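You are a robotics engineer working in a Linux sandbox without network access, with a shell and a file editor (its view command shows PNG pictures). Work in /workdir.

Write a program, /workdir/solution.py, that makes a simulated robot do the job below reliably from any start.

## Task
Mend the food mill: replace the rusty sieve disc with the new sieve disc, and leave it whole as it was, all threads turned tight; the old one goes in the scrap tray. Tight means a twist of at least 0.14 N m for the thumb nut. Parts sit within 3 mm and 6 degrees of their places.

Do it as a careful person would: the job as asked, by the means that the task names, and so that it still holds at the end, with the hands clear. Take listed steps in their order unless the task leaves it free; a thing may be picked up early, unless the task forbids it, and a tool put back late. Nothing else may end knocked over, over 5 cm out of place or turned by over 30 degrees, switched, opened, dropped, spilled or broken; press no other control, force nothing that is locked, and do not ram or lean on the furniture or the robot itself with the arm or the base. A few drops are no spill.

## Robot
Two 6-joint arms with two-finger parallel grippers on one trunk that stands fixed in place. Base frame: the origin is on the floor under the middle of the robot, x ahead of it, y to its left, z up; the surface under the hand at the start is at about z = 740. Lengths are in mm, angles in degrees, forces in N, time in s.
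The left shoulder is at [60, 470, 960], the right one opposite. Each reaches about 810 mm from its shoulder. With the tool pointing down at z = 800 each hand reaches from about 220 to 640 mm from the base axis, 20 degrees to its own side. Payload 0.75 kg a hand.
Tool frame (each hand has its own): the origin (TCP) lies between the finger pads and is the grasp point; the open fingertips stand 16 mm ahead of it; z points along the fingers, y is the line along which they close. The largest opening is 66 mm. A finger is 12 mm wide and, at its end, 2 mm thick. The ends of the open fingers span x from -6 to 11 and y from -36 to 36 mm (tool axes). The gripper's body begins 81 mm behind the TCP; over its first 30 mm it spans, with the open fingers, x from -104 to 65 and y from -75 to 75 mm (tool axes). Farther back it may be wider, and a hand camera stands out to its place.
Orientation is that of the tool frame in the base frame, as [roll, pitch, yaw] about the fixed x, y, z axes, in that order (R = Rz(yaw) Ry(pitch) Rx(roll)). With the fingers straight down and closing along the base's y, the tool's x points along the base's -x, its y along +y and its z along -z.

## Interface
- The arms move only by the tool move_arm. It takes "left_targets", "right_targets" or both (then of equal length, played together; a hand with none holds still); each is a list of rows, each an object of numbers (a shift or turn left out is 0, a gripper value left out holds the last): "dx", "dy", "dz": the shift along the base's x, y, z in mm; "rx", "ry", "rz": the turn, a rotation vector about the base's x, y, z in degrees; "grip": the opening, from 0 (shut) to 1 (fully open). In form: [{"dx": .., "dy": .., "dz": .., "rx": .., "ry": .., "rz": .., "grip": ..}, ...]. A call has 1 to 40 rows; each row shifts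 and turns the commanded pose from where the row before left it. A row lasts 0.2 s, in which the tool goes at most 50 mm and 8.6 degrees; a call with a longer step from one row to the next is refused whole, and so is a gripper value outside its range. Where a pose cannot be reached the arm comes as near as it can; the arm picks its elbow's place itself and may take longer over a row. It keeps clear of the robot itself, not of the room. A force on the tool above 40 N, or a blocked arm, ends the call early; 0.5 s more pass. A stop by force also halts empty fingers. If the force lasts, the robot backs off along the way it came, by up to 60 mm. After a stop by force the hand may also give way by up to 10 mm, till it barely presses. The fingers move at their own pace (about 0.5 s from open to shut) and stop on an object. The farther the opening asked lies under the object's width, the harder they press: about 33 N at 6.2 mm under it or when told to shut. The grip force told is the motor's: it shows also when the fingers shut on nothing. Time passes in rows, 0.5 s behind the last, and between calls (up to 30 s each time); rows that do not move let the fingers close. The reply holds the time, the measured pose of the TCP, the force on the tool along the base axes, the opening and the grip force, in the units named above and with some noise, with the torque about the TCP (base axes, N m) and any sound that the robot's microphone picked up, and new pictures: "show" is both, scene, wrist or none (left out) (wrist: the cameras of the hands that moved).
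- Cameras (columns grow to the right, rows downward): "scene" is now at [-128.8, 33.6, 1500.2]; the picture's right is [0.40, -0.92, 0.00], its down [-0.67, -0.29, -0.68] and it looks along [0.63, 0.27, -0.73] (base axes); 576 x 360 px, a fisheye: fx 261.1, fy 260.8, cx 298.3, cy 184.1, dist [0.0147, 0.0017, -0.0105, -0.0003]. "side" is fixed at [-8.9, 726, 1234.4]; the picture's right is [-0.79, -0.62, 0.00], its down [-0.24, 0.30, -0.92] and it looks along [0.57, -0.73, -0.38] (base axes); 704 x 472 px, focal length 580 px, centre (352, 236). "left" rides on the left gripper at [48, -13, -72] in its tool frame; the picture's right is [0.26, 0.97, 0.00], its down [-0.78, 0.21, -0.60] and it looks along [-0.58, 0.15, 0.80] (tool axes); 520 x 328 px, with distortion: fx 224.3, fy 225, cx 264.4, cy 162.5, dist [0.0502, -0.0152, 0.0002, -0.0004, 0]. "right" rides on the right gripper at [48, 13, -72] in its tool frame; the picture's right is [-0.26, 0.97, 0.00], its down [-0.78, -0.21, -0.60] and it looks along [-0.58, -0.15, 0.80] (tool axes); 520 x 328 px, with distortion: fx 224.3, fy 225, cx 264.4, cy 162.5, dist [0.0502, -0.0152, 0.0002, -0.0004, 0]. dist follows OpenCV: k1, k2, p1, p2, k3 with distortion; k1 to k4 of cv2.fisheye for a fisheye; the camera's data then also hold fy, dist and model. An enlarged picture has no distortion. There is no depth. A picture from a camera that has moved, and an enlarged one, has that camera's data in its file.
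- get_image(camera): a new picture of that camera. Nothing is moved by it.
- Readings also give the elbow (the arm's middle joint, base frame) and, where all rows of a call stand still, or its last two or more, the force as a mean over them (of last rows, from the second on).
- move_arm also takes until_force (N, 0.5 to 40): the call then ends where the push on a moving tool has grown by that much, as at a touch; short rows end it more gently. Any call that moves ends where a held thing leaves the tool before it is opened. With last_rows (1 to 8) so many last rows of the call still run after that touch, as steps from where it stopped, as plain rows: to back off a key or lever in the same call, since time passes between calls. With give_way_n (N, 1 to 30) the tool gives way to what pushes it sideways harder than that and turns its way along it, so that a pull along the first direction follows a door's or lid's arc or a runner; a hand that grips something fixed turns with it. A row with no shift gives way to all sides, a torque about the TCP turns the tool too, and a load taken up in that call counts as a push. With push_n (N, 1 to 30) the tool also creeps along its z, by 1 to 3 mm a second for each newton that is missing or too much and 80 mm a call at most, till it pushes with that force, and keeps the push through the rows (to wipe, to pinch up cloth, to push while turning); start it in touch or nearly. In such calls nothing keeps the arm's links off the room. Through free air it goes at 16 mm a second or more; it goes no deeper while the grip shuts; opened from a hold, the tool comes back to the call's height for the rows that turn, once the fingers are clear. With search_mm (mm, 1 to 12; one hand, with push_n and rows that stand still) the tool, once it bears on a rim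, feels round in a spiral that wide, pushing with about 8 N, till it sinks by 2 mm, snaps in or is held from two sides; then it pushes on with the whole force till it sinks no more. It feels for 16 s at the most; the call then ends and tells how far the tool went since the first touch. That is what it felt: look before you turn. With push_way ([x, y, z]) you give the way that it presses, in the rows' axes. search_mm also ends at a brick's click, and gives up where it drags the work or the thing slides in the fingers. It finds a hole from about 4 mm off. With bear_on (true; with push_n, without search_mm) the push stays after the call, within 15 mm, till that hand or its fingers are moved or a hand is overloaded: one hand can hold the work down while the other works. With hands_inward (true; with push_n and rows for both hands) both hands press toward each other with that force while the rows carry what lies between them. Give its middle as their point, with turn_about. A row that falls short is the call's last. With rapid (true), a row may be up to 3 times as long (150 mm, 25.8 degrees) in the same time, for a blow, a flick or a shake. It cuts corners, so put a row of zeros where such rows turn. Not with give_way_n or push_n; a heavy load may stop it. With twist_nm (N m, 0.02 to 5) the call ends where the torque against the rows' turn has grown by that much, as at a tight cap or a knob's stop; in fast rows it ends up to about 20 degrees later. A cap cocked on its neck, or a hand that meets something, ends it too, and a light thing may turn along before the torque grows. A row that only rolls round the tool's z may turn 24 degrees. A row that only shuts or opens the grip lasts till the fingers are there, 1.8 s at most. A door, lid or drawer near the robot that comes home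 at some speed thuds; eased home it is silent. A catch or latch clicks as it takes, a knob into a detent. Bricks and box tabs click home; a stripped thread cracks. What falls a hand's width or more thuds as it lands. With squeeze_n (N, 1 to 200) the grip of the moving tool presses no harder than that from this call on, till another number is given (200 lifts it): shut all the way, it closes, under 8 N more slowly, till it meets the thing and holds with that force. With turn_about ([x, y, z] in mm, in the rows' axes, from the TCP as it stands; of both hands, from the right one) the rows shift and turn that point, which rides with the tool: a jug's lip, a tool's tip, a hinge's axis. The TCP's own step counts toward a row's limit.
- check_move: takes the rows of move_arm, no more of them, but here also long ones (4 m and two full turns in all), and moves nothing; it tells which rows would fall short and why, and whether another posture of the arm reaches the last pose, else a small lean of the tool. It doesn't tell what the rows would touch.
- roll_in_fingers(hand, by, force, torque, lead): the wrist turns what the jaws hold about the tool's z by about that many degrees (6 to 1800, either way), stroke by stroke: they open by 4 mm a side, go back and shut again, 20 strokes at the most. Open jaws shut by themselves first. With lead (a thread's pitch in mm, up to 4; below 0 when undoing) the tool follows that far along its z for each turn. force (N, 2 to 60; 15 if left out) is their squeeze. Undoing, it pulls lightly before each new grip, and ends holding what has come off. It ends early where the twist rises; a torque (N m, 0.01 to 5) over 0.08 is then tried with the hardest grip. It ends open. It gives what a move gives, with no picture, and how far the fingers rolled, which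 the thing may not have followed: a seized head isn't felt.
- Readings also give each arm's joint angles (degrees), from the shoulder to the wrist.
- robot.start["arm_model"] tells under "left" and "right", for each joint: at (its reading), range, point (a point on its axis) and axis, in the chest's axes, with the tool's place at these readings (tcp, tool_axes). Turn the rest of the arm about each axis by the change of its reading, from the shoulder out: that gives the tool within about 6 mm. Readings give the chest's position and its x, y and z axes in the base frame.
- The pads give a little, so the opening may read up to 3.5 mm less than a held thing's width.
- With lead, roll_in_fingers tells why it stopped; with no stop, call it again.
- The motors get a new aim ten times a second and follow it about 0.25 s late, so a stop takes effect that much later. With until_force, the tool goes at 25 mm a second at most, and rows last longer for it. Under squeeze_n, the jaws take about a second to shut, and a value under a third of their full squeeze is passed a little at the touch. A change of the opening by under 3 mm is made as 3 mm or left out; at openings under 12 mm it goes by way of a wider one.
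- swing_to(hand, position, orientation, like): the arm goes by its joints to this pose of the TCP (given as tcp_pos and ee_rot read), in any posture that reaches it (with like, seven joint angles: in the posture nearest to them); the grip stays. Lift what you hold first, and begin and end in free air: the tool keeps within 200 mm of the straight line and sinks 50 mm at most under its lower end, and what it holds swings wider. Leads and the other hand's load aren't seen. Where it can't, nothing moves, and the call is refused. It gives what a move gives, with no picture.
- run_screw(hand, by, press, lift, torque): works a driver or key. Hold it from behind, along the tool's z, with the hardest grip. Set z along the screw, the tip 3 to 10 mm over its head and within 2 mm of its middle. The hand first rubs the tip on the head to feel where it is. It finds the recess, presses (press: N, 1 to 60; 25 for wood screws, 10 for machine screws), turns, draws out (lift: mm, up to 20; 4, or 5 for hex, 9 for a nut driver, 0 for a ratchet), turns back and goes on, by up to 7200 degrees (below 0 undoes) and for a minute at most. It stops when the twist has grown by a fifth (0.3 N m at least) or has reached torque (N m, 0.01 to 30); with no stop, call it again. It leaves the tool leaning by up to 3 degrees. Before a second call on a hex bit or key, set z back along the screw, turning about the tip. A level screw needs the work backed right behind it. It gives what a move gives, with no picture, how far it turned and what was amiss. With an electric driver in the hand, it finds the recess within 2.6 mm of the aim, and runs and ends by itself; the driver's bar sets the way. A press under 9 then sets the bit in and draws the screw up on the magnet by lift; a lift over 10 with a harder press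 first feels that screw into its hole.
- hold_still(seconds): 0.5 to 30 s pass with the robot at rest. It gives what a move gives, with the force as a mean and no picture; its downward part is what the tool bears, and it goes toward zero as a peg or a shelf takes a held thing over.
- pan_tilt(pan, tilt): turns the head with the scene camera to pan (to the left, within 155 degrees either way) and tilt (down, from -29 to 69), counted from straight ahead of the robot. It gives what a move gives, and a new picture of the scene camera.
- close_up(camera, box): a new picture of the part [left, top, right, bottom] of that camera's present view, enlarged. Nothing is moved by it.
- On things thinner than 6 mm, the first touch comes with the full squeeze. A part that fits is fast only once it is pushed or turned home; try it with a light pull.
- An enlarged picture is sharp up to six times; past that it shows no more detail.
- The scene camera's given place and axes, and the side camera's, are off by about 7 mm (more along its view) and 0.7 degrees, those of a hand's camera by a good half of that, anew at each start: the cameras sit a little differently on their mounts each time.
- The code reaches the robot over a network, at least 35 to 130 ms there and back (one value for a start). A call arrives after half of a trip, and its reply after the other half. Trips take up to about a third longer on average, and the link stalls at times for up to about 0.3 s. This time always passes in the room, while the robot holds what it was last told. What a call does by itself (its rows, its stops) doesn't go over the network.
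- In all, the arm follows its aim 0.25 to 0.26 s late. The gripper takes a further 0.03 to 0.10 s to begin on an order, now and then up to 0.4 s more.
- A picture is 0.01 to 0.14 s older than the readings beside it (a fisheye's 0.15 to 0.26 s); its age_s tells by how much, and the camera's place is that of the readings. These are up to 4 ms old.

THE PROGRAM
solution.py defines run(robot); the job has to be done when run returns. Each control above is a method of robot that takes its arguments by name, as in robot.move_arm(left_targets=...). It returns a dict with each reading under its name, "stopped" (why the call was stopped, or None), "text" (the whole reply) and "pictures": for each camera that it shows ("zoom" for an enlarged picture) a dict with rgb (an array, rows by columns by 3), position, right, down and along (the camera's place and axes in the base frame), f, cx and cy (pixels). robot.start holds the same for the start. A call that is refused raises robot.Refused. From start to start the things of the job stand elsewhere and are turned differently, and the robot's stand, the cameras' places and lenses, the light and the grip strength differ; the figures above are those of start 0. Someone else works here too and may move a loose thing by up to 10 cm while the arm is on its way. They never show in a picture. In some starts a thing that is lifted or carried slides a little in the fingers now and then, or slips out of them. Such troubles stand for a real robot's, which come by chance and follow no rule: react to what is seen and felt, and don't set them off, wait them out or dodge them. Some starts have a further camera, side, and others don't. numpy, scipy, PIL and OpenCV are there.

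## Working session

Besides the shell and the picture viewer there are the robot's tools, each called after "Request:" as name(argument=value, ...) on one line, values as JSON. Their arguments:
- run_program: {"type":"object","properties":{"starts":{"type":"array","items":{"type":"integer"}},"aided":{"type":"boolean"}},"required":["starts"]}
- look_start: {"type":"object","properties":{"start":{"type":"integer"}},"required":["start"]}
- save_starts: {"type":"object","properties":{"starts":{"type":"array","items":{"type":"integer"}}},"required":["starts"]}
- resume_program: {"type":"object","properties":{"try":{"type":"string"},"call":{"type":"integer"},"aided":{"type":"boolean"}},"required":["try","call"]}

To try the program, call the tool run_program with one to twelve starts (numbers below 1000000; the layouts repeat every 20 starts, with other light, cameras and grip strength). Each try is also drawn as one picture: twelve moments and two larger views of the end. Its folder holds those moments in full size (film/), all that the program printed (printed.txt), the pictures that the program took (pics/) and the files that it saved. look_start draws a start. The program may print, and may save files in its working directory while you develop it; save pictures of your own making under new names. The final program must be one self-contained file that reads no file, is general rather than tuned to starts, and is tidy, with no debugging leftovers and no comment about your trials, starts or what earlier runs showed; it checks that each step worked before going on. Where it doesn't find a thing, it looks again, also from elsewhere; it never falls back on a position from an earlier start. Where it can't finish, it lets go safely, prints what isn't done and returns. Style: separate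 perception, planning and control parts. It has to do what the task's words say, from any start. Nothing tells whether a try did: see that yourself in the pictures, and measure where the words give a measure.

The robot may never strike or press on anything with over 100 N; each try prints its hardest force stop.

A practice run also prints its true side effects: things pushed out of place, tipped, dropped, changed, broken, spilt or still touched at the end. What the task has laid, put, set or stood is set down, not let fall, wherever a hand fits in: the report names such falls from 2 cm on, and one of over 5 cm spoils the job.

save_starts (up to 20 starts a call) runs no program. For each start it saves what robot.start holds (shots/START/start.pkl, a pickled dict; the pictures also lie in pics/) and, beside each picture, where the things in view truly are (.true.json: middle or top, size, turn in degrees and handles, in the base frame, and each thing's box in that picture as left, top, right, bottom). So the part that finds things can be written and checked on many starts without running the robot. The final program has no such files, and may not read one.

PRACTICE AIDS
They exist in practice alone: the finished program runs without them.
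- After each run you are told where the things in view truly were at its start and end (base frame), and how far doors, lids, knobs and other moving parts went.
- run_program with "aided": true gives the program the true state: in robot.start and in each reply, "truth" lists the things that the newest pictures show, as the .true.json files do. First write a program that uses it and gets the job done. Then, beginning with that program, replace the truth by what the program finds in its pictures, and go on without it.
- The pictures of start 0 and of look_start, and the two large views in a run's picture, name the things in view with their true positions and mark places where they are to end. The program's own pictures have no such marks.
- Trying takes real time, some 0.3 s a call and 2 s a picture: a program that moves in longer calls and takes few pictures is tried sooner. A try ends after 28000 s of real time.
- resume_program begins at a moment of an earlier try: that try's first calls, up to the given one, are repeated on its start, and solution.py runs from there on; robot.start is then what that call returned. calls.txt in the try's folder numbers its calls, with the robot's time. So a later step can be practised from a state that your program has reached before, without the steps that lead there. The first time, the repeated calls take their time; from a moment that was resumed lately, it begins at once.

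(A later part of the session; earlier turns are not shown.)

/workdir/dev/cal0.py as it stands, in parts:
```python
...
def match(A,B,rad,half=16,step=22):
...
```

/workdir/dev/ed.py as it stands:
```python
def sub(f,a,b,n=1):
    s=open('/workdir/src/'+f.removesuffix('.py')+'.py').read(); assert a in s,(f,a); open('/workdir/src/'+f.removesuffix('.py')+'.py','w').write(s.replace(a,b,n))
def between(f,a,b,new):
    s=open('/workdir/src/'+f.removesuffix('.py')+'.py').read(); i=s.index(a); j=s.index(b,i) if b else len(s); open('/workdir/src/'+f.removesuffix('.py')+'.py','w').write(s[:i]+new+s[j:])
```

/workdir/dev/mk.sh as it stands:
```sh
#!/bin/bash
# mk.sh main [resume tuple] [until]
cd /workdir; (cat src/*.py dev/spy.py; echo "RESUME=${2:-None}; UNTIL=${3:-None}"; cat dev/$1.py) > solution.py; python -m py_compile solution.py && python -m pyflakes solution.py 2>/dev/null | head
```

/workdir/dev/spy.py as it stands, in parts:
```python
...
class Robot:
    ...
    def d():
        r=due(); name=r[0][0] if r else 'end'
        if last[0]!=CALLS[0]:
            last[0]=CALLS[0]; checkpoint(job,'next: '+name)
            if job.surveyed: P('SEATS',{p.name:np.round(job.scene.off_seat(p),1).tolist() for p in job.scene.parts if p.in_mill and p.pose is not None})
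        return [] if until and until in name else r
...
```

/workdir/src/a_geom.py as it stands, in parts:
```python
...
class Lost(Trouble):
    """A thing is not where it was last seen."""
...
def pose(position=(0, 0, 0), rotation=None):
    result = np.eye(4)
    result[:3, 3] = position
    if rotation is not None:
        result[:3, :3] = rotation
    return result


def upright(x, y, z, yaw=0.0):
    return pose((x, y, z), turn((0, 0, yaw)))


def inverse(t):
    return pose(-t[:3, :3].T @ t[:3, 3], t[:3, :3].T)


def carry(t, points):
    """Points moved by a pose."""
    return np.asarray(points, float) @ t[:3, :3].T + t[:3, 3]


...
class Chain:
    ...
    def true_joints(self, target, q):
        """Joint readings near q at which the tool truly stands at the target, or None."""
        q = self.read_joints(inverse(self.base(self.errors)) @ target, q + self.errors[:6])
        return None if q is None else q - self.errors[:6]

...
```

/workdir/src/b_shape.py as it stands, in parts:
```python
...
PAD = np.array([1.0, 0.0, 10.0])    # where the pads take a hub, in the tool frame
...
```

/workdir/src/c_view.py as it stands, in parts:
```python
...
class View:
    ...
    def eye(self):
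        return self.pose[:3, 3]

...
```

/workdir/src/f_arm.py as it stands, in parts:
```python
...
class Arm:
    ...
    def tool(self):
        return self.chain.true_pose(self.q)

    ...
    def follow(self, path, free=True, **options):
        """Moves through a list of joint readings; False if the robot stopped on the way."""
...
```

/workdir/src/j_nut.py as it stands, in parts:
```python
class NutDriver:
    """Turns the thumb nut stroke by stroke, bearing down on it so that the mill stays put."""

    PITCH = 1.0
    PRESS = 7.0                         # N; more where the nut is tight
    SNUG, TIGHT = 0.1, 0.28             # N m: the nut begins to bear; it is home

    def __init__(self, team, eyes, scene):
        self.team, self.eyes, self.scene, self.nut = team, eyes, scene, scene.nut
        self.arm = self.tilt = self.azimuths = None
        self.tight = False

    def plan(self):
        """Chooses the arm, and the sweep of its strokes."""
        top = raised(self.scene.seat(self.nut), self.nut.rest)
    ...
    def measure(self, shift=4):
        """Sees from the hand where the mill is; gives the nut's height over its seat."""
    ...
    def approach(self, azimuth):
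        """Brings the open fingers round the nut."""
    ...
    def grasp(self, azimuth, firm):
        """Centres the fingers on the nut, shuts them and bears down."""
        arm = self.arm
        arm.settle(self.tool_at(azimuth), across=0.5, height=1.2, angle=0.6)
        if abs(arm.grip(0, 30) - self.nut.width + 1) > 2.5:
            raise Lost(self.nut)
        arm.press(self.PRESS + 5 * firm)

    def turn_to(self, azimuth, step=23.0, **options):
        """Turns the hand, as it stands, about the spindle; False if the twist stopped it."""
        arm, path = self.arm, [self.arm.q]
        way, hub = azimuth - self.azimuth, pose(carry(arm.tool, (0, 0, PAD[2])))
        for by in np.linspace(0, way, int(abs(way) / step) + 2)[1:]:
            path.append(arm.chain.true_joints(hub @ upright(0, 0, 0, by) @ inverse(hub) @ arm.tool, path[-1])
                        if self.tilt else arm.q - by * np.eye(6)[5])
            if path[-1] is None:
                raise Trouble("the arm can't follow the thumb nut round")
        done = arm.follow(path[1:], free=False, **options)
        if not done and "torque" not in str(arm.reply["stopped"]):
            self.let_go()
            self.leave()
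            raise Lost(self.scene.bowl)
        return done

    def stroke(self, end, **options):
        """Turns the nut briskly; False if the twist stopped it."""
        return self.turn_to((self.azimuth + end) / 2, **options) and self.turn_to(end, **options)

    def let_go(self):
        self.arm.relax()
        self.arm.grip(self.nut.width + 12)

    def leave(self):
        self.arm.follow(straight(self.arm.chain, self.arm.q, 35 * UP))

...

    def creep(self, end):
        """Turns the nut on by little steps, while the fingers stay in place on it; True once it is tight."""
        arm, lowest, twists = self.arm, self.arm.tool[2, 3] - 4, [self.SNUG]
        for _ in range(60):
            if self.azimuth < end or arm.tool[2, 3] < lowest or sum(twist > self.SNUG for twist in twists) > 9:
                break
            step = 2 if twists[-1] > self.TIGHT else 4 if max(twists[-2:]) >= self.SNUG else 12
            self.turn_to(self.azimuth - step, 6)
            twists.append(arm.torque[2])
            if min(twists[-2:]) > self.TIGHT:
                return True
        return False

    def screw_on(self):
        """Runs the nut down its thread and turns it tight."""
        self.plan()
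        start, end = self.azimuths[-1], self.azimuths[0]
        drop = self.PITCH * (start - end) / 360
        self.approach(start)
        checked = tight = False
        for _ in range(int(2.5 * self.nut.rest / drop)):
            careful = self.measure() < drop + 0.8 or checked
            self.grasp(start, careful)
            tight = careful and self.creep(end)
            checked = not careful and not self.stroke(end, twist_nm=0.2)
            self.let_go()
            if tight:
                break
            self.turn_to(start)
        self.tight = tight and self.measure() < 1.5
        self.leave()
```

```bash
cd /workdir; cat > dev/tw.py <<'E'
import re,glob,sys
for f in sorted(glob.glob('/workdir/runs/%s*/log.txt'%sys.argv[1])):
    L=open(f).read().split('\n'); on=False; out=[]; seq=[]; print(f); bowl=''
    for l in L:
        if re.match(r' *\d+ +creep\(',l): on=True; seq=[]
        m=re.search(r'turn_to.* az(\S+) F\[(.*?)\] Tz(\S+)',l)
        if m and on: seq.append(round(float(m[3])*100))
        m=re.search(r'T:.*(bowl \[.*?\] y\S+)',l)
        if m: bowl=m[1]
        m=re.match(r' *\d+ +(= creep|!! creep) (\w+)',l)
        if m:
            on=False
            k=next((i for i,v in enumerate(seq) if v>10),len(seq))
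            base='(%d: %d..%d)'%(k,min(seq[:k]),max(seq[:k])) if k else ''
            out.append(base+' '.join(map(str,seq[k:]))+' '+m[2][0])
        if re.search('STOP|SOUND',l): out.append(l.strip()[:90])
        if re.search('TIGHT|LOST|SEATS',l) and out: print('   ',l.strip()[:22],' | '.join(out),bowl); out=[]
E
python dev/tw.py 067
```

```text
/workdir/runs/067_start109/log.txt
    135  TIGHT 0 0 True (8: -5..4)13 17 17 24 21 24 36 F | 24 17 11 6 19 46 42 T bowl [413, 53, 821] y-92.0
    162  TIGHT 0 1 True 44 49 T bowl [413, 53, 821] y-92.0
    232  TIGHT 1 0 True (12: -5..6)16 9 11 8 19 F | 22 22 25 42 36 T bowl [410, 51, 821] y-92.0
    257  TIGHT 1 1 True 49 49 T bowl [410, 51, 821] y-92.0
    d.screw_on(); P('TIGHT (12: -3..8)18 18 14 19 T bowl [410, 50, 821] y-92.0
/workdir/runs/067_start111/log.txt
    135  TIGHT 0 0 True (6: 2..9)11 13 20 23 22 24 25 25 21 23 F | 25 17 11 17 24 29 28 30 30 T bowl [352, -78, 821] y-42.0
    258  TIGHT 0 1 True 25 17 7 19 29 22 30 28 33 28 34 F | 25 6 16 20 23 23 27 19 27 15 27 F | 19 5 13 16 22 27 27 24 22 12 23 F | 18 18 10 13 17 24 F | 19 1 13 19 22 27 28 F | 27 18 10 15 22 32 25 36 29 T bowl [353, -78, 821] y-42.0
    354  TIGHT 1 0 True (22: 1..10)19 17 24 21 F | (1: 9..9)15 25 22 26 25 26 23 31 24 30 F | 23 17 3 9 39 25 8 38 45 T bowl [354, -77, 821] y-43.0
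    381  TIGHT 1 1 True 16 34 15 21 21 4 41 40 T bowl [354, -77, 821] y-43.0
    443  TIGHT 2 0 True (18: -1..10)16 20 25 22 26 28 38 39 T bowl [355, -78, 821] y-43.0
    465  TIGHT 2 1 True 31 8 18 18 20 21 25 54 43 T bowl [355, -78, 821] y-43.0
    508  TIGHT 3 0 True (4: 1..10)18 24 21 21 27 26 36 38 T bowl [355, -78, 821] y-44.0
    551  TIGHT 3 1 True 26 18 12 14 22 29 25 28 15 48 F | 29 28 9 9 27 6 47 40 T bowl [355, -78, 821] y-44.0
/workdir/runs/067_start114/log.txt
    121  TIGHT 0 0 True (8: -1..8)19 18 22 21 23 26 29 32 T bowl [437, -35, 821] y-104.0
    193  TIGHT 0 1 True 25 20 17 -1 11 26 26 F | 24 19 1 9 36 28 12 F | 25 21 15 2 14 22 27 F | 25 30 14 1 11 22 26 35 33 T bowl [438, -35, 821] y-104.0
    257  TIGHT 1 0 True (23: -3..7)14 21 26 18 24 21 29 36 T bowl [438, -34, 821] y-104.0
    279  TIGHT 1 1 True 25 23 3 11 26 31 29 T bowl [438, -34, 821] y-104.0
    333  TIGHT 2 0 True (16: -3..7)20 21 21 29 24 26 41 41 T bowl [438, -34, 821] y-104.0
    359  TIGHT 2 1 True 31 17 23 4 7 40 29 T bowl [438, -34, 821] y-104.0
    408  TIGHT 3 0 True (4: -1..4)15 15 19 21 26 24 32 34 T bowl [437, -36, 821] y-105.0
    425  TIGHT 3 1 True 33 32 T bowl [437, -36, 821] y-105.0
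/workdir/runs/067_start115/log.txt
    114  TIGHT 0 0 True (7: -2..5)12 13 25 21 29 24 30 28 53 47 T bowl [364, -107, 821] y-88.0
    133  TIGHT 0 1 True 26 33 38 T bowl [365, -108, 821] y-88.0
    193  TIGHT 1 0 True (22: -3..7)14 16 20 26 20 23 43 39 T bowl [365, -107, 821] y-88.0
    213  TIGHT 1 1 True 28 38 38 T bowl [365, -107, 821] y-88.0
    267  TIGHT 2 0 True (15: 1..5)18 22 27 23 25 35 36 T bowl [366, -107, 821] y-88.0
    284  TIGHT 2 1 True 27 38 41 T bowl [366, -107, 821] y-88.0
    350  TIGHT 3 0 True (4: -1..10)17 15 11 5 16 14 14 21 23 18 34 F | 29 27 34 30 T bowl [366, -107, 821] y-88.0
    365  TIGHT 3 1 True 27 41 33 T bowl [366, -107, 821] y-88.0
```

```bash
cd /workdir; grep -n -B28 "!! turn_to" runs/067_start109/log.txt | cut -c1-170; grep -c "can't follow" runs/0[3-6]*/log.txt | grep -v ":0"; sed -n 20,75p runs/067_start109/log.txt | cut -c1-150
```

```text
228- 281        refit(thumb nut, [V55], arr) -> True s0.58 d[0.05 0.01 0.98 0.   0.   0.  ] <405.9 -2.9 886.5 y-92.9 l0.0>
229- 281      measure(8) -> 0.48  T: bowl [410, 50, 821] y-92.0 t0; crank [386, -19, 883] y-128.0 t4; nut [404, 4, 894] y56.0 t0
230- 282      grip(right, 41.90) -> 42.00 F[-1.7 -0.8 -1.1]
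231- 287      settle(right, <406.8 -4.0 921.7 y-50.0 l172.0>) -> 0.60 [-0.06 -0.09 -1.81 -0.02  0.09 -0.13]
232- 294      settle(right, <406.8 -4.0 906.7 y-50.0 l172.0>) -> 0.39 [ 0.2  -0.13  0.79 -0.05 -0.07  0.06]
233- 295      refit(food mill, [V56], arr) -> True s0.66 d[ 0.09  0.27  0.    0.    0.   -3.18] <405.9 -2.6 740.0 y-96.1 l0.0>
234- 295      refit(thumb nut, [V56], arr) -> True s0.60 d[ 0.04 -0.03 -0.45  0.    0.    0.  ] <405.9 -2.7 886.0 y-96.1 l0.0>
235- 295    measure() -> 0.04  T: bowl [410, 50, 821] y-92.0 t0; crank [386, -19, 883] y-128.0 t4; nut [404, 4, 894] y56.0 t0
236- 295    settle(right, <406.8 -3.7 906.2 y-50.0 l172.0>) -> 0.59 [ 0.28  0.1   0.34 -0.05 -0.07  0.06]
237- 296    grip(right, 0, 30) -> 27.90 F[4.4 4.  2.6]
238- 297    press(right, 12.00) -> None F[-1.7 -3.3 11.3]
239- 297    creep(-30)
240- 298      turn_to(125.97, 6) -> True az125.9 F[ 0.8  1.1 17.4] Tz0.08
241- 299      turn_to(121.93, 6) -> True az122.0 F[ 1.   1.2 14.5] Tz0.02
242- 300      turn_to(110.01, 6) -> True az109.9 F[-2.3 -3.4 15.7] Tz0.00
243- 301      turn_to(97.92, 6) -> True az97.9 F[-5.6 -8.   9.5] Tz-0.03
244- 302      turn_to(85.88, 6) -> True az85.8 F[-3.8 -5.1 11.7] Tz0.02
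245- 303      turn_to(73.76, 6) -> True az73.9 F[-2.5 -1.6 14.1] Tz0.06
246- 304      turn_to(61.87, 6) -> True az62.0 F[-0.8 -2.6 14.5] Tz-0.01
247- 305      turn_to(49.95, 6) -> True az50.0 F[-1.3 -0.4 16.1] Tz-0.01
248- 306      turn_to(38.00, 6) -> True az38.0 F[-4.3 -6.7  9.8] Tz-0.03
249- 307      turn_to(26.04, 6) -> True az26.3 F[ 0.8 -0.3 15.4] Tz-0.02
250- 308      turn_to(14.26, 6) -> True az14.4 F[-3.9 -4.  12.9] Tz0.02
251- 309      turn_to(2.43, 6) -> True az3.1 F[ 0.3  0.3 17.3] Tz0.07
252- 310      turn_to(-8.86, 6) -> True az-8.1 F[-6.3 -9.   8.2] Tz0.18
253- 311      turn_to(-12.06, 6) -> True az-11.2 F[-0.8  0.5 17.7] Tz0.18
254- 312      turn_to(-15.23, 6) -> True az-14.7 F[-0.7  1.3 16.6] Tz0.14
255- 313      turn_to(-18.74, 6) -> True az-17.9 F[-1.1 -3.6 17.2] Tz0.19
256: 313      !! turn_to Trouble [the arm can't follow the thumb nut round]
runs/067_start109/log.txt:5
  69      identify(scrap tray, [V33,V34]) -> [<429.8 288.9 740.0 y-0.8 l0.0>,0.62] 
  69    = inspect [V33,V34] 
  69  approach(-130)
  71      refit(food mill, [V35], arr) -> True s0.72 d[ 0.44  0.28  0.    0.    0.   -0.15] <409.7 3.5 740.0 y-91.8 l0.0>
  71      refit(thumb nut, [V35], arr) -> True s0.64 d[-0.02  0.03  0.    0.    0.    0.  ] <409.7 3.6 886.0 y-91.8 l0.0>
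  71    measure(8) -> 0.00  T: bowl [413, 56, 821] y-91.0 t0; crank [390, -12, 883] y-131.0 t3; nut [408, 9, 894] y-91.0 t0
  72    grip(left, 41.90) -> 42.00 F[ 4.6 -5.3  1. ]
  75    settle(left, <410.6 4.6 921.2 y50.0 l172.0>) -> 0.24 [-0.15  0.19 -0.62  0.03  0.07  0.05]
  76    settle(left, <410.6 4.6 906.2 y50.0 l172.0>) -> 0.51 [ 0.18 -0.48  0.38 -0.03  0.03 -0.07]
  77    refit(food mill, [V36], arr) -> True s0.72 d[-0.46  0.22  0.    0.    0.   -0.05] <409.3 3.7 740.0 y-91.9 l0.0>
  77    refit(thumb nut, [V36], arr) -> True s0.62 d[ 0.08  0.01 -0.51  0.    0.    0.  ] <409.3 3.8 885.5 y-91.9 l0.0>
  77  measure() -> -0.50  T: bowl [413, 56, 821] y-91.0 t0; crank [390, -12, 883] y-131.0 t3; nut [408, 9, 894] y-91.0 t0
  77  settle(left, <410.2 4.8 905.7 y50.0 l172.0>) -> 0.68 [-0.19 -0.28 -0.13 -0.03  0.03 -0.07]
  78  grip(left, 0, 30) -> 28.50 F[-6.3  6.9 -1.4]
  79  press(left, 12.00) -> None F[ 2.1 -1.7 16. ]
  80  turn_to(-90, 4) -> True az-90.1 F[ 0.   2.1 15.8] Tz-0.05
  81  turn_to(-60.05) -> True az-60.3 F[-2.8  2.2 15.2] Tz-0.02
  82  turn_to(-30) -> True az-30.2 F[-3.2  3.8 14.5] Tz-0.05
  84  grip(left, 41.90) -> 41.40 F[-3.8  3.3 -0.9]
  85  screw_on()
  85    approach(30)
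  87        refit(food mill, [V37], arr) -> True s0.65 d[-0.06 -1.7   0.    0.    0.   -0.35] <409.2 2.0 740.0 y-92.2 l0.0>
  87        refit(thumb nut, [V37], arr) -> True s0.60 d[-0.02  0.09  0.44  0.    0.    0.  ] <409.2 2.1 885.9 y-92.2 l0.0>
  87      measure(8) -> -0.06  T: bowl [413, 56, 821] y-91.0 t0; crank [390, -12, 883] y-130.0 t3; nut [408, 9, 894] y10.0 t0
  88      grip(left, 41.90) -> 41.40 F[ 5.  -7.5  1.5]
  89      settle(left, <408.0 1.4 921.1 y-150.0 l172.0>) -> 0.51 [-0.27 -0.43 -1.07  0.14  0.03  0.  ]
  91      settle(left, <408.0 1.4 906.1 y-150.0 l172.0>) -> 0.82 [-0.09  0.82 -0.96  0.27  0.02  0.09]
  92      refit(food mill, [V38], arr) -> True s0.74 d[ 0.32  0.56  0.    0.    0.   -0.  ] <409.5 2.6 740.0 y-92.2 l0.0>
  92      refit(thumb nut, [V38], arr) -> True s0.66 d[-0.09  0.06 -0.26  0.    0.    0.  ] <409.4 2.7 885.7 y-92.2 l0.0>
  92    measure() -> -0.33  T: bowl [413, 56, 821] y-91.0 t0; crank [390, -12, 883] y-130.0 t3; nut [408, 9, 894] y10.0 t0
  94    settle(left, <408.2 2.0 905.9 y-150.0 l172.0>) -> 0.69 [ 0.33  0.1  -0.24  0.03 -0.15 -0.06]
  95    grip(left, 0, 30) -> 28.10 F[-6.5  8.5 -3. ]
  97    press(left, 12.00) -> None F[ 0.4 -1.8 20.9]
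  97    creep(-130)
  98      turn_to(25.84, 6) -> True az25.7 F[-1.2  1.  19.3] Tz0.04
  99      turn_to(21.69, 6) -> True az21.7 F[-5.4  7.4 13.8] Tz0.00
 100      turn_to(9.66, 6) -> True az9.6 F[-5.6  7.  14.1] Tz-0.01
 101      turn_to(-2.44, 6) -> True az-2.5 F[-7.5  9.8 15.8] Tz-0.01
 102      turn_to(-14.46, 6) -> True az-14.4 F[-6.8  8.6 14.8] Tz-0.05
 103      turn_to(-26.42, 6) -> True az-26.4 F[-6.   8.2 13.9] Tz-0.02
 104      turn_to(-38.42, 6) -> True az-38.2 F[-6.4  7.7 15.1] Tz0.00
 105      turn_to(-50.21, 6) -> True az-50.0 F[-6.3  7.7 14.9] Tz0.00
 106      turn_to(-62.04, 6) -> True az-61.5 F[-1.6  1.9 20.5] Tz0.13
 107      turn_to(-65.46, 6) -> True az-64.7 F[-2.1  3.2 20.3] Tz0.17
 108      turn_to(-68.71, 6) -> True az-67.9 F[-1.9  2.1 19.3] Tz0.17
 109      turn_to(-71.92, 6) -> True az-70.9 F[-7.   7.7 16.7] Tz0.24
 110      turn_to(-74.85, 6) -> True az-73.9 F[-4.1  6.1 16.8] Tz0.21
 111      turn_to(-77.94, 6) -> True az-76.7 F[-5.1  7.6 17.3] Tz0.24
 112      turn_to(-80.67, 6) -> True az-79.2 F[-6.7  8.3 13.6] Tz0.36
 112    = creep False 
 114    grip(left, 41.90) -> 42.20 F[ 1.9 -3.1  1.1]
 115    turn_to(30) -> True az30.0 F[-2.8  4.8 -2.2] Tz0.00
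 116      refit(food mill, [V39], arr) -> True s0.69 d[-0.16 -1.13  0.    0.    0.   -0.  ] <409.4 1.5 740.0 y-92.2 l0.0>
 116      refit(thumb nut, [V39], arr) -> True s0.65 d[-0.05  0.06 -0.35  0.    0.    0.  ] <409.3 1.5 885.3 y-92.2 l0.0>
 116    measure() -> -0.67  T: bowl [413, 55, 821] y-91.0 t0; crank [390, -13, 883] y-131.0 t3; nut [408, 9, 894] y-91.0 t0
 122    settle(left, <408.1 0.8 905.5 y-150.0 l172.0>) -> 2.47 [-0.36  0.68 -2.97  0.16  0.16 -0.06]
```

```bash
cd /workdir/dev; cat > e1.py <<'E'
from ed import *
sub('j_nut','''    SNUG, TIGHT = 0.1, 0.28             # N m: the nut begins to bear; it is home
''','''    SNUG, FIRM, HARD = 0.1, 0.2, 0.28   # twists in N m: the nut begins to bear, bears well, and is at its stop
''')
sub('j_nut','''        self.tight = False

    def plan(self):''','''        self.twists = []                # those felt since the nut was last put on its way down
        self.tight = False

    def plan(self):''')
between('j_nut','    def turn_to(self, azimuth','    def let_go(self):','''    def turn_to(self, azimuth, step=23.0, **options):
        """Turns the hand, as it stands, about the spindle; False if the twist or the arm's reach stopped it."""
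        arm, path = self.arm, [self.arm.q]
        way, hub = azimuth - self.azimuth, pose(carry(arm.tool, (0, 0, PAD[2])))
        for by in np.linspace(0, way, int(abs(way) / step) + 2)[1:]:
            q = (arm.chain.true_joints(hub @ upright(0, 0, 0, by) @ inverse(hub) @ arm.tool, path[-1])
                 if self.tilt else arm.q - by * np.eye(6)[5])
            if q is None:
                break
            path.append(q)
        done = arm.follow(path[1:], free=False, **options)
        if not done and "torque" not in str(arm.reply["stopped"]):
            self.let_go()
            self.leave()
            raise Lost(self.scene.bowl)
        return done and q is not None

    def stroke(self, end, **options):
        """Turns the nut briskly; False if it was stopped short."""
        return self.turn_to((self.azimuth + end) / 2, **options) and self.turn_to(end, **options)

''')
between('j_nut','    def creep(self, end):',None,'''    def creep(self, end):
        """Turns the nut on by little steps, while the fingers stay in place on it; True once it is tight.

        It is so when it stops hard, or when it has borne well for so many steps that the fingers must be slipping.
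        """
        arm, lowest, twists = self.arm, self.arm.tool[2, 3] - 4, [self.SNUG]
        for _ in range(60):
            step = 2 if twists[-1] > self.HARD else 4 if max(twists[-2:]) >= self.SNUG else 12
            if self.azimuth < end or arm.tool[2, 3] < lowest or not self.turn_to(self.azimuth - step, 6):
                break
            twists.append(arm.torque[2])
            self.firm_steps += twists[-1] > self.FIRM
            if min(twists[-2:]) > self.HARD or self.firm_steps > 11:
                return True
            if sum(twist > self.SNUG for twist in twists) > 11:
                break
        return False

    def screw_on(self):
        """Runs the nut down its thread and turns it tight."""
        self.plan()
        start, end = self.azimuths[-1], self.azimuths[0]
        drop = self.PITCH * (start - end) / 360
        self.approach(start)
        self.firm_steps, checked, tight = 0, False, False
        for _ in range(int(2.5 * self.nut.rest / drop)):
            careful = self.measure() < drop + 0.8 or checked
            self.grasp(start, careful)
            tight = careful and self.creep(end)
            checked = not careful and not self.stroke(end, twist_nm=self.FIRM)
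            self.let_go()
            if tight:
                break
            self.turn_to(start)
        self.tight = tight and self.measure() < 1.5
        self.leave()
''')
sub('j_nut','''        self.twists = []                # those felt since the nut was last put on its way down
''','''        self.firm_steps = 0
''')
E
python e1.py; tail -c 300 ../src/j_nut.py | cat -A | tail -4; head -c 100 ../src/k_job.py | cat -A | head -4; cd ..; awk 'length>120{print FILENAME": "FNR}' src/*.py; grep -n "TIGHT" src/*.py; bash dev/mk.sh m_tight
```

```text
                break$
            self.turn_to(start)$
        self.tight = tight and self.measure() < 1.5$
        self.leave()$
$
$
# =============================================================================$
# The job$
```

Request:
run_program(starts=[109,111], aided=true)

```text
start 109: the program ran to its end; ended at 770 s after 418 calls; force stops 0; side effects: none; picture: runs/068_start109/film.png
truly, at the start (base frame, mm): food mill bowl middle [413.0, 56.0, 821.0], turned -91.0 degrees; sieve disc middle [423.0, -216.0, 753.0], turned 178.0 degrees; mill paddle middle [408.0, -2.0, 821.0], turned -91.0 degrees; mill bridge middle [408.0, 9.0, 843.0], turned -91.0 degrees; mill crank middle [390.0, -12.0, 883.0], turned -131.0 degrees; thumb nut middle [408.0, 9.0, 894.0], turned -91.0 degrees; rusty sieve disc middle [408.0, 9.0, 786.0], turned -91.0 degrees; scrap tray top [425.0, 295.0, 744.0], turned -90.0 degrees; scrap tray middle [425.0, 295.0, 752.0], turned -90.0 degrees; leaflet middle [664.0, 68.0, 873.0], turned -85.0 degrees
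truly, at the end (base frame, mm): food mill bowl middle [411.0, 45.0, 821.0], turned -93.0 degrees; sieve disc middle [423.0, -216.0, 753.0], turned 178.0 degrees; mill paddle middle [405.0, -13.0, 821.0], turned -93.0 degrees; mill bridge middle [405.0, -2.0, 843.0], turned -93.0 degrees; mill crank middle [388.0, -24.0, 883.0], turned -128.0 degrees; thumb nut middle [405.0, -2.0, 894.0], turned -93.0 degrees; rusty sieve disc middle [406.0, -2.0, 786.0], turned -93.0 degrees; scrap tray top [425.0, 295.0, 744.0], turned -90.0 degrees; scrap tray middle [425.0, 295.0, 752.0], turned -90.0 degrees

start 111: the program ran to its end; ended at 765 s after 421 calls; force stops 0; side effects: none; picture: runs/068_start111/film.png
truly, at the start (base frame, mm): food mill bowl middle [352.0, -77.0, 821.0], turned -41.0 degrees; sieve disc middle [502.0, -418.0, 753.0], turned 37.0 degrees; mill paddle middle [394.0, -118.0, 821.0], turned -41.0 degrees; mill bridge middle [385.0, -110.0, 843.0], turned -41.0 degrees; mill crank middle [389.0, -138.0, 883.0], turned -81.0 degrees; thumb nut middle [385.0, -110.0, 894.0], turned -41.0 degrees; rusty sieve disc middle [385.0, -110.0, 786.0], turned -41.0 degrees; scrap tray top [525.0, 195.0, 744.0], turned -90.0 degrees; scrap tray middle [525.0, 195.0, 752.0], turned -90.0 degrees
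truly, at the end (base frame, mm): food mill bowl middle [355.0, -76.0, 821.0], turned -42.0 degrees; sieve disc middle [502.0, -418.0, 753.0], turned 37.0 degrees; mill paddle middle [395.0, -118.0, 821.0], turned -42.0 degrees; mill bridge middle [387.0, -111.0, 843.0], turned -42.0 degrees; mill crank middle [392.0, -138.0, 883.0], turned -79.0 degrees; thumb nut middle [387.0, -110.0, 894.0], turned -42.0 degrees; rusty sieve disc middle [387.0, -110.0, 786.0], turned -42.0 degrees; scrap tray top [525.0, 195.0, 744.0], turned -90.0 degrees; scrap tray middle [525.0, 195.0, 752.0], turned -90.0 degrees
```

```bash
cd /workdir; python dev/tw.py 068; cat src/*.py > solution.py
```

```text
/workdir/runs/068_start109/log.txt
    116  TIGHT 0 0 True (9: -6..10)20 18 23 26 26 26 46 40 T bowl [413, 54, 821] y-91.0
    140  TIGHT 0 1 True 26 19 14 16 23 34 35 T bowl [413, 53, 821] y-91.0
    208  TIGHT 1 0 True (12: -6..5) F | (4: 4..10)13 16 24 23 25 32 37 T bowl [411, 49, 821] y-91.0
    233  TIGHT 1 1 True 50 49 T bowl [411, 49, 821] y-91.0
    295  TIGHT 2 0 True (12: -3..5)15 22 22 27 21 38 32 T bowl [412, 49, 821] y-91.0
    318  TIGHT 2 1 True 47 36 T bowl [412, 49, 821] y-91.0
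    374  TIGHT 3 0 True (4: -1..5)19 14 14 19 26 24 28 34 F | 48 42 T bowl [411, 46, 821] y-92.0
    417  TIGHT 3 1 True (1: 6..6)14 22 35 24 24 F | (1: 7..7)16 30 41 T bowl [411, 45, 821] y-93.0
/workdir/runs/068_start111/log.txt
    123  TIGHT 0 0 True (6: 0..6)11 18 21 22 28 23 25 38 32 T bowl [353, -76, 821] y-41.0
    149  TIGHT 0 1 True 19 10 18 23 22 25 18 36 40 T bowl [353, -76, 821] y-41.0
    213  TIGHT 1 0 True (21: -2..9)11 16 14 24 23 27 29 31 T bowl [353, -76, 821] y-41.0
    239  TIGHT 1 1 True 20 6 10 20 24 30 23 30 25 35 39 T bowl [353, -76, 821] y-41.0
    293  TIGHT 2 0 True (16: -2..8)20 23 18 26 24 30 30 T bowl [354, -76, 821] y-41.0
    334  TIGHT 2 1 True 26 4 6 37 28 26 26 19 14 22 27 F | 24 6 12 16 20 29 25 8 30 38 T bowl [354, -76, 821] y-42.0
    376  TIGHT 3 0 True (3: 3..4)17 17 22 26 23 26 35 38 T bowl [355, -76, 821] y-42.0
    418  TIGHT 3 1 True 26 15 4 16 23 30 28 29 26 15 F | 22 10 6 13 23 28 30 29 T bowl [355, -76, 821] y-42.0
```

```bash
cd /workdir; cat src/*.py > solution.py; python -m py_compile solution.py; cp -r src src_bak_069; cp solution.py dev/final_069.py; grep -c "development only" solution.py; tail -12 solution.py
```

```text
0

def run(robot):
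    job = Job(robot)
    try:
        job.mend()
    except (Trouble, robot.Refused) as trouble:
        left = [words for words, *_ in job.due()] or ["take the hands to their rest"]
        print(f"Stopped: {trouble}. Not done: {'; '.join(left)}.")
        try:
            job.empty_hands()
        except (Trouble, robot.Refused) as further:
            print(f"The hands could not be cleared: {further}.")
```

Request:
run_program(starts=[116,117,118,119,120,121,122,123])

```text
start 116: the program ran to its end; ended at 1445 s after 786 calls; force stops 0; side effects: none; picture: runs/069_start116/film.png
truly, at the start (base frame, mm): food mill bowl middle [399.0, -139.0, 821.0], turned -80.0 degrees; sieve disc middle [348.0, -442.0, 753.0], turned 75.0 degrees; mill paddle middle [405.0, -197.0, 821.0], turned -80.0 degrees; mill bridge middle [403.0, -185.0, 843.0], turned -80.0 degrees; mill crank middle [389.0, -210.0, 883.0], turned -120.0 degrees; thumb nut middle [403.0, -185.0, 894.0], turned -80.0 degrees; rusty sieve disc middle [403.0, -185.0, 786.0], turned -80.0 degrees; scrap tray top [475.0, 195.0, 744.0], turned -90.0 degrees; scrap tray middle [475.0, 195.0, 752.0], turned -90.0 degrees
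truly, at the end (base frame, mm): food mill bowl middle [395.0, -147.0, 821.0], turned -89.0 degrees; sieve disc middle [393.0, -194.0, 786.0], turned 108.0 degrees; mill paddle middle [392.0, -206.0, 821.0], turned -90.0 degrees; mill bridge middle [392.0, -195.0, 843.0], turned -89.0 degrees; mill crank middle [376.0, -216.0, 883.0], turned -128.0 degrees; thumb nut middle [393.0, -194.0, 894.0], turned 58.0 degrees; rusty sieve disc middle [477.0, 195.0, 757.0], turned -103.0 degrees; scrap tray top [475.0, 195.0, 744.0], turned -90.0 degrees; scrap tray middle [475.0, 195.0, 752.0], turned -90.0 degrees

start 117: the program ran to its end; ended at 1512 s after 824 calls; force stops 0; side effects: none; picture: runs/069_start117/film.png
truly, at the start (base frame, mm): food mill bowl middle [348.0, -85.0, 821.0], turned -38.0 degrees; sieve disc middle [463.0, -353.0, 753.0], turned -99.0 degrees; mill paddle middle [391.0, -123.0, 821.0], turned -38.0 degrees; mill bridge middle [382.0, -116.0, 843.0], turned -38.0 degrees; mill crank middle [388.0, -144.0, 883.0], turned -77.0 degrees; thumb nut middle [382.0, -116.0, 894.0], turned -38.0 degrees; rusty sieve disc middle [382.0, -116.0, 786.0], turned -38.0 degrees; scrap tray top [475.0, 245.0, 744.0], turned -90.0 degrees; scrap tray middle [475.0, 245.0, 752.0], turned -90.0 degrees
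truly, at the end (base frame, mm): food mill bowl middle [351.0, -90.0, 821.0], turned -44.0 degrees; sieve disc middle [383.0, -124.0, 786.0], turned -13.0 degrees; mill paddle middle [391.0, -133.0, 821.0], turned -43.0 degrees; mill bridge middle [383.0, -125.0, 843.0], turned -44.0 degrees; mill crank middle [386.0, -153.0, 883.0], turned -83.0 degrees; thumb nut middle [382.0, -125.0, 894.0], turned 78.0 degrees; rusty sieve disc middle [477.0, 242.0, 757.0], turned -178.0 degrees; scrap tray top [476.0, 245.0, 744.0], turned -90.0 degrees; scrap tray middle [476.0, 245.0, 752.0], turned -90.0 degrees

start 118: the program ran to its end; ended at 1331 s after 739 calls; force stops 0; side effects: none; picture: runs/069_start118/film.png
truly, at the start (base frame, mm): food mill bowl middle [385.0, -88.0, 821.0], turned -116.0 degrees; sieve disc middle [408.0, -456.0, 753.0], turned 137.0 degrees; mill paddle middle [356.0, -139.0, 821.0], turned -116.0 degrees; mill bridge middle [361.0, -128.0, 843.0], turned -116.0 degrees; mill crank middle [335.0, -140.0, 883.0], turned -156.0 degrees; thumb nut middle [361.0, -128.0, 894.0], turned -116.0 degrees; rusty sieve disc middle [361.0, -128.0, 786.0], turned -116.0 degrees; scrap tray top [475.0, 195.0, 744.0], turned -90.0 degrees; scrap tray middle [475.0, 195.0, 752.0], turned -90.0 degrees; leaflet middle [718.0, -69.0, 873.0], turned -86.0 degrees
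truly, at the end (base frame, mm): food mill bowl middle [385.0, -87.0, 821.0], turned -116.0 degrees; sieve disc middle [362.0, -126.0, 786.0], turned -129.0 degrees; mill paddle middle [356.0, -137.0, 821.0], turned -117.0 degrees; mill bridge middle [361.0, -126.0, 843.0], turned -116.0 degrees; mill crank middle [335.0, -139.0, 883.0], turned -156.0 degrees; thumb nut middle [361.0, -127.0, 894.0], turned 29.0 degrees; rusty sieve disc middle [477.0, 194.0, 757.0], turned 120.0 degrees; scrap tray top [475.0, 195.0, 744.0], turned -90.0 degrees; scrap tray middle [475.0, 195.0, 752.0], turned -90.0 degrees

start 119: the program ran to its end; ended at 1557 s after 866 calls; force stops 0; side effects: none; picture: runs/069_start119/film.png
truly, at the start (base frame, mm): food mill bowl middle [438.0, -37.0, 821.0], turned -103.0 degrees; sieve disc middle [334.0, -311.0, 753.0], turned -125.0 degrees; mill paddle middle [421.0, -92.0, 821.0], turned -103.0 degrees; mill bridge middle [424.0, -81.0, 843.0], turned -103.0 degrees; mill crank middle [401.0, -98.0, 883.0], turned -143.0 degrees; thumb nut middle [424.0, -81.0, 894.0], turned -103.0 degrees; rusty sieve disc middle [424.0, -81.0, 786.0], turned -103.0 degrees; scrap tray top [475.0, 295.0, 744.0], turned -90.0 degrees; scrap tray middle [475.0, 295.0, 752.0], turned -90.0 degrees; leaflet middle [714.0, -151.0, 873.0], turned -83.0 degrees
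truly, at the end (base frame, mm): food mill bowl middle [437.0, -41.0, 821.0], turned -105.0 degrees; sieve disc middle [421.0, -85.0, 786.0], turned -62.0 degrees; mill paddle middle [417.0, -96.0, 821.0], turned -107.0 degrees; mill bridge middle [420.0, -85.0, 843.0], turned -105.0 degrees; mill crank middle [398.0, -103.0, 883.0], turned -142.0 degrees; thumb nut middle [420.0, -85.0, 894.0], turned -104.0 degrees; rusty sieve disc middle [477.0, 293.0, 757.0], turned -11.0 degrees; scrap tray top [475.0, 295.0, 744.0], turned -90.0 degrees; scrap tray middle [475.0, 295.0, 752.0], turned -90.0 degrees

start 120: the program ran to its end; ended at 1413 s after 799 calls; force stops 0; side effects: none; picture: runs/069_start120/film.png
truly, at the start (base frame, mm): food mill bowl middle [439.0, -46.0, 821.0], turned -48.0 degrees; sieve disc middle [534.0, -342.0, 753.0], turned 177.0 degrees; mill paddle middle [475.0, -92.0, 821.0], turned -48.0 degrees; mill bridge middle [467.0, -83.0, 843.0], turned -48.0 degrees; mill crank middle [468.0, -112.0, 883.0], turned -88.0 degrees; thumb nut middle [467.0, -83.0, 894.0], turned -48.0 degrees; rusty sieve disc middle [467.0, -83.0, 786.0], turned -48.0 degrees; scrap tray top [525.0, 295.0, 744.0], turned -90.0 degrees; scrap tray middle [525.0, 295.0, 752.0], turned -90.0 degrees; leaflet middle [734.0, 58.0, 873.0], turned -93.0 degrees
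truly, at the end (base frame, mm): food mill bowl middle [442.0, -49.0, 821.0], turned -52.0 degrees; sieve disc middle [468.0, -88.0, 786.0], turned -169.0 degrees; mill paddle middle [474.0, -97.0, 821.0], turned -52.0 degrees; mill bridge middle [467.0, -88.0, 843.0], turned -52.0 degrees; mill crank middle [467.0, -117.0, 883.0], turned -90.0 degrees; thumb nut middle [467.0, -88.0, 894.0], turned 133.0 degrees; rusty sieve disc middle [528.0, 294.0, 757.0], turned -29.0 degrees; scrap tray top [525.0, 295.0, 744.0], turned -90.0 degrees; scrap tray middle [525.0, 295.0, 752.0], turned -90.0 degrees

start 121: the program ran to its end; ended at 1267 s after 729 calls; force stops 0; side effects: none; picture: runs/069_start121/film.png
truly, at the start (base frame, mm): food mill bowl middle [381.0, 5.0, 821.0], turned -121.0 degrees; sieve disc middle [454.0, -295.0, 753.0], turned -134.0 degrees; mill paddle middle [347.0, -43.0, 821.0], turned -121.0 degrees; mill bridge middle [353.0, -33.0, 843.0], turned -121.0 degrees; mill crank middle [327.0, -42.0, 883.0], turned -161.0 degrees; thumb nut middle [353.0, -33.0, 894.0], turned -121.0 degrees; rusty sieve disc middle [353.0, -33.0, 786.0], turned -121.0 degrees; scrap tray top [475.0, 295.0, 744.0], turned -90.0 degrees; leaflet middle [735.0, -155.0, 873.0], turned -83.0 degrees; scrap tray middle [475.0, 295.0, 752.0], turned -90.0 degrees
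truly, at the end (base frame, mm): food mill bowl middle [382.0, 4.0, 821.0], turned -123.0 degrees; sieve disc middle [354.0, -32.0, 786.0], turned -51.0 degrees; mill paddle middle [347.0, -43.0, 821.0], turned -122.0 degrees; mill bridge middle [353.0, -33.0, 843.0], turned -123.0 degrees; mill crank middle [327.0, -42.0, 883.0], turned -161.0 degrees; thumb nut middle [353.0, -33.0, 894.0], turned 100.0 degrees; rusty sieve disc middle [476.0, 293.0, 757.0], turned -133.0 degrees; scrap tray top [475.0, 295.0, 744.0], turned -90.0 degrees; scrap tray middle [475.0, 295.0, 752.0], turned -90.0 degrees

start 122: the program ran to its end; ended at 1402 s after 765 calls; force stops 0; side effects: none; picture: runs/069_start122/film.png
truly, at the start (base frame, mm): food mill bowl middle [430.0, -99.0, 821.0], turned -128.0 degrees; sieve disc middle [537.0, -382.0, 753.0], turned 34.0 degrees; mill paddle middle [391.0, -142.0, 821.0], turned -128.0 degrees; mill bridge middle [398.0, -133.0, 843.0], turned -128.0 degrees; mill crank middle [370.0, -139.0, 883.0], turned -168.0 degrees; thumb nut middle [398.0, -133.0, 894.0], turned -128.0 degrees; rusty sieve disc middle [398.0, -133.0, 786.0], turned -128.0 degrees; scrap tray top [525.0, 245.0, 744.0], turned -90.0 degrees
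truly, at the end (base frame, mm): food mill bowl middle [427.0, -102.0, 821.0], turned -130.0 degrees; sieve disc middle [394.0, -135.0, 786.0], turned 67.0 degrees; mill paddle middle [387.0, -144.0, 821.0], turned -126.0 degrees; mill bridge middle [394.0, -135.0, 843.0], turned -130.0 degrees; mill crank middle [366.0, -140.0, 883.0], turned -171.0 degrees; thumb nut middle [394.0, -136.0, 894.0], turned -47.0 degrees; rusty sieve disc middle [527.0, 243.0, 757.0], turned -167.0 degrees; scrap tray top [525.0, 245.0, 744.0], turned -90.0 degrees; scrap tray middle [525.0, 245.0, 752.0], turned -90.0 degrees

start 123: the program ran to its end; ended at 1360 s after 762 calls; force stops 0; side effects: none; picture: runs/069_start123/film.png
truly, at the start (base frame, mm): food mill bowl middle [392.0, -95.0, 821.0], turned -116.0 degrees; sieve disc middle [369.0, -344.0, 753.0], turned -85.0 degrees; mill paddle middle [363.0, -145.0, 821.0], turned -116.0 degrees; mill bridge middle [368.0, -135.0, 843.0], turned -116.0 degrees; mill crank middle [342.0, -147.0, 883.0], turned -156.0 degrees; thumb nut middle [368.0, -135.0, 894.0], turned -116.0 degrees; rusty sieve disc middle [368.0, -135.0, 786.0], turned -116.0 degrees; scrap tray top [525.0, 195.0, 744.0], turned -90.0 degrees; scrap tray middle [525.0, 195.0, 752.0], turned -90.0 degrees; leaflet middle [687.0, -173.0, 873.0], turned -91.0 degrees
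truly, at the end (base frame, mm): food mill bowl middle [392.0, -96.0, 821.0], turned -117.0 degrees; sieve disc middle [368.0, -136.0, 786.0], turned -60.0 degrees; mill paddle middle [363.0, -146.0, 821.0], turned -116.0 degrees; mill bridge middle [367.0, -137.0, 843.0], turned -117.0 degrees; mill crank middle [342.0, -149.0, 883.0], turned -154.0 degrees; thumb nut middle [368.0, -136.0, 894.0], turned -67.0 degrees; rusty sieve disc middle [529.0, 191.0, 757.0], turned -146.0 degrees; scrap tray top [525.0, 195.0, 744.0], turned -90.0 degrees; scrap tray middle [525.0, 195.0, 752.0], turned -90.0 degrees
```

```bash
cd /workdir; cat > dev/ev.py <<'E'
import glob,sys,os
for d in sorted(glob.glob('/workdir/runs/%s_*'%sys.argv[1])):
    L=[l.split() for l in open(d+'/calls.txt')]
    print(os.path.basename(d),'calls',len(L),'swings',[l[0] for l in L if l[3]=='swing_to'][2:],'overviews',[l[0] for l in L if l[3]=='pan_tilt'][1:],'printed',repr(open(d+'/printed.txt').read()))
E
python dev/ev.py 069;  python dev/ev.py 063
```

```text
069_start116 calls 786 swings [] overviews ['310'] printed ''
069_start117 calls 824 swings [] overviews [] printed ''
069_start118 calls 739 swings [] overviews [] printed ''
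069_start119 calls 866 swings [] overviews ['501'] printed ''
069_start120 calls 799 swings [] overviews [] printed ''
069_start121 calls 729 swings [] overviews [] printed ''
069_start122 calls 765 swings [] overviews [] printed ''
069_start123 calls 762 swings [] overviews [] printed ''
063_start108 calls 809 swings [] overviews [] printed ''
063_start109 calls 875 swings [] overviews [] printed ''
063_start110 calls 810 swings ['350', '379', '530'] overviews ['354', '382', '534'] printed ''
063_start111 calls 797 swings ['762'] overviews [] printed ''
063_start112 calls 760 swings [] overviews ['585'] printed ''
063_start113 calls 799 swings [] overviews ['580'] printed ''
063_start114 calls 1434 swings ['1311', '1341', '1370'] overviews [] printed ''
063_start115 calls 927 swings ['883'] overviews ['349'] printed ''
```

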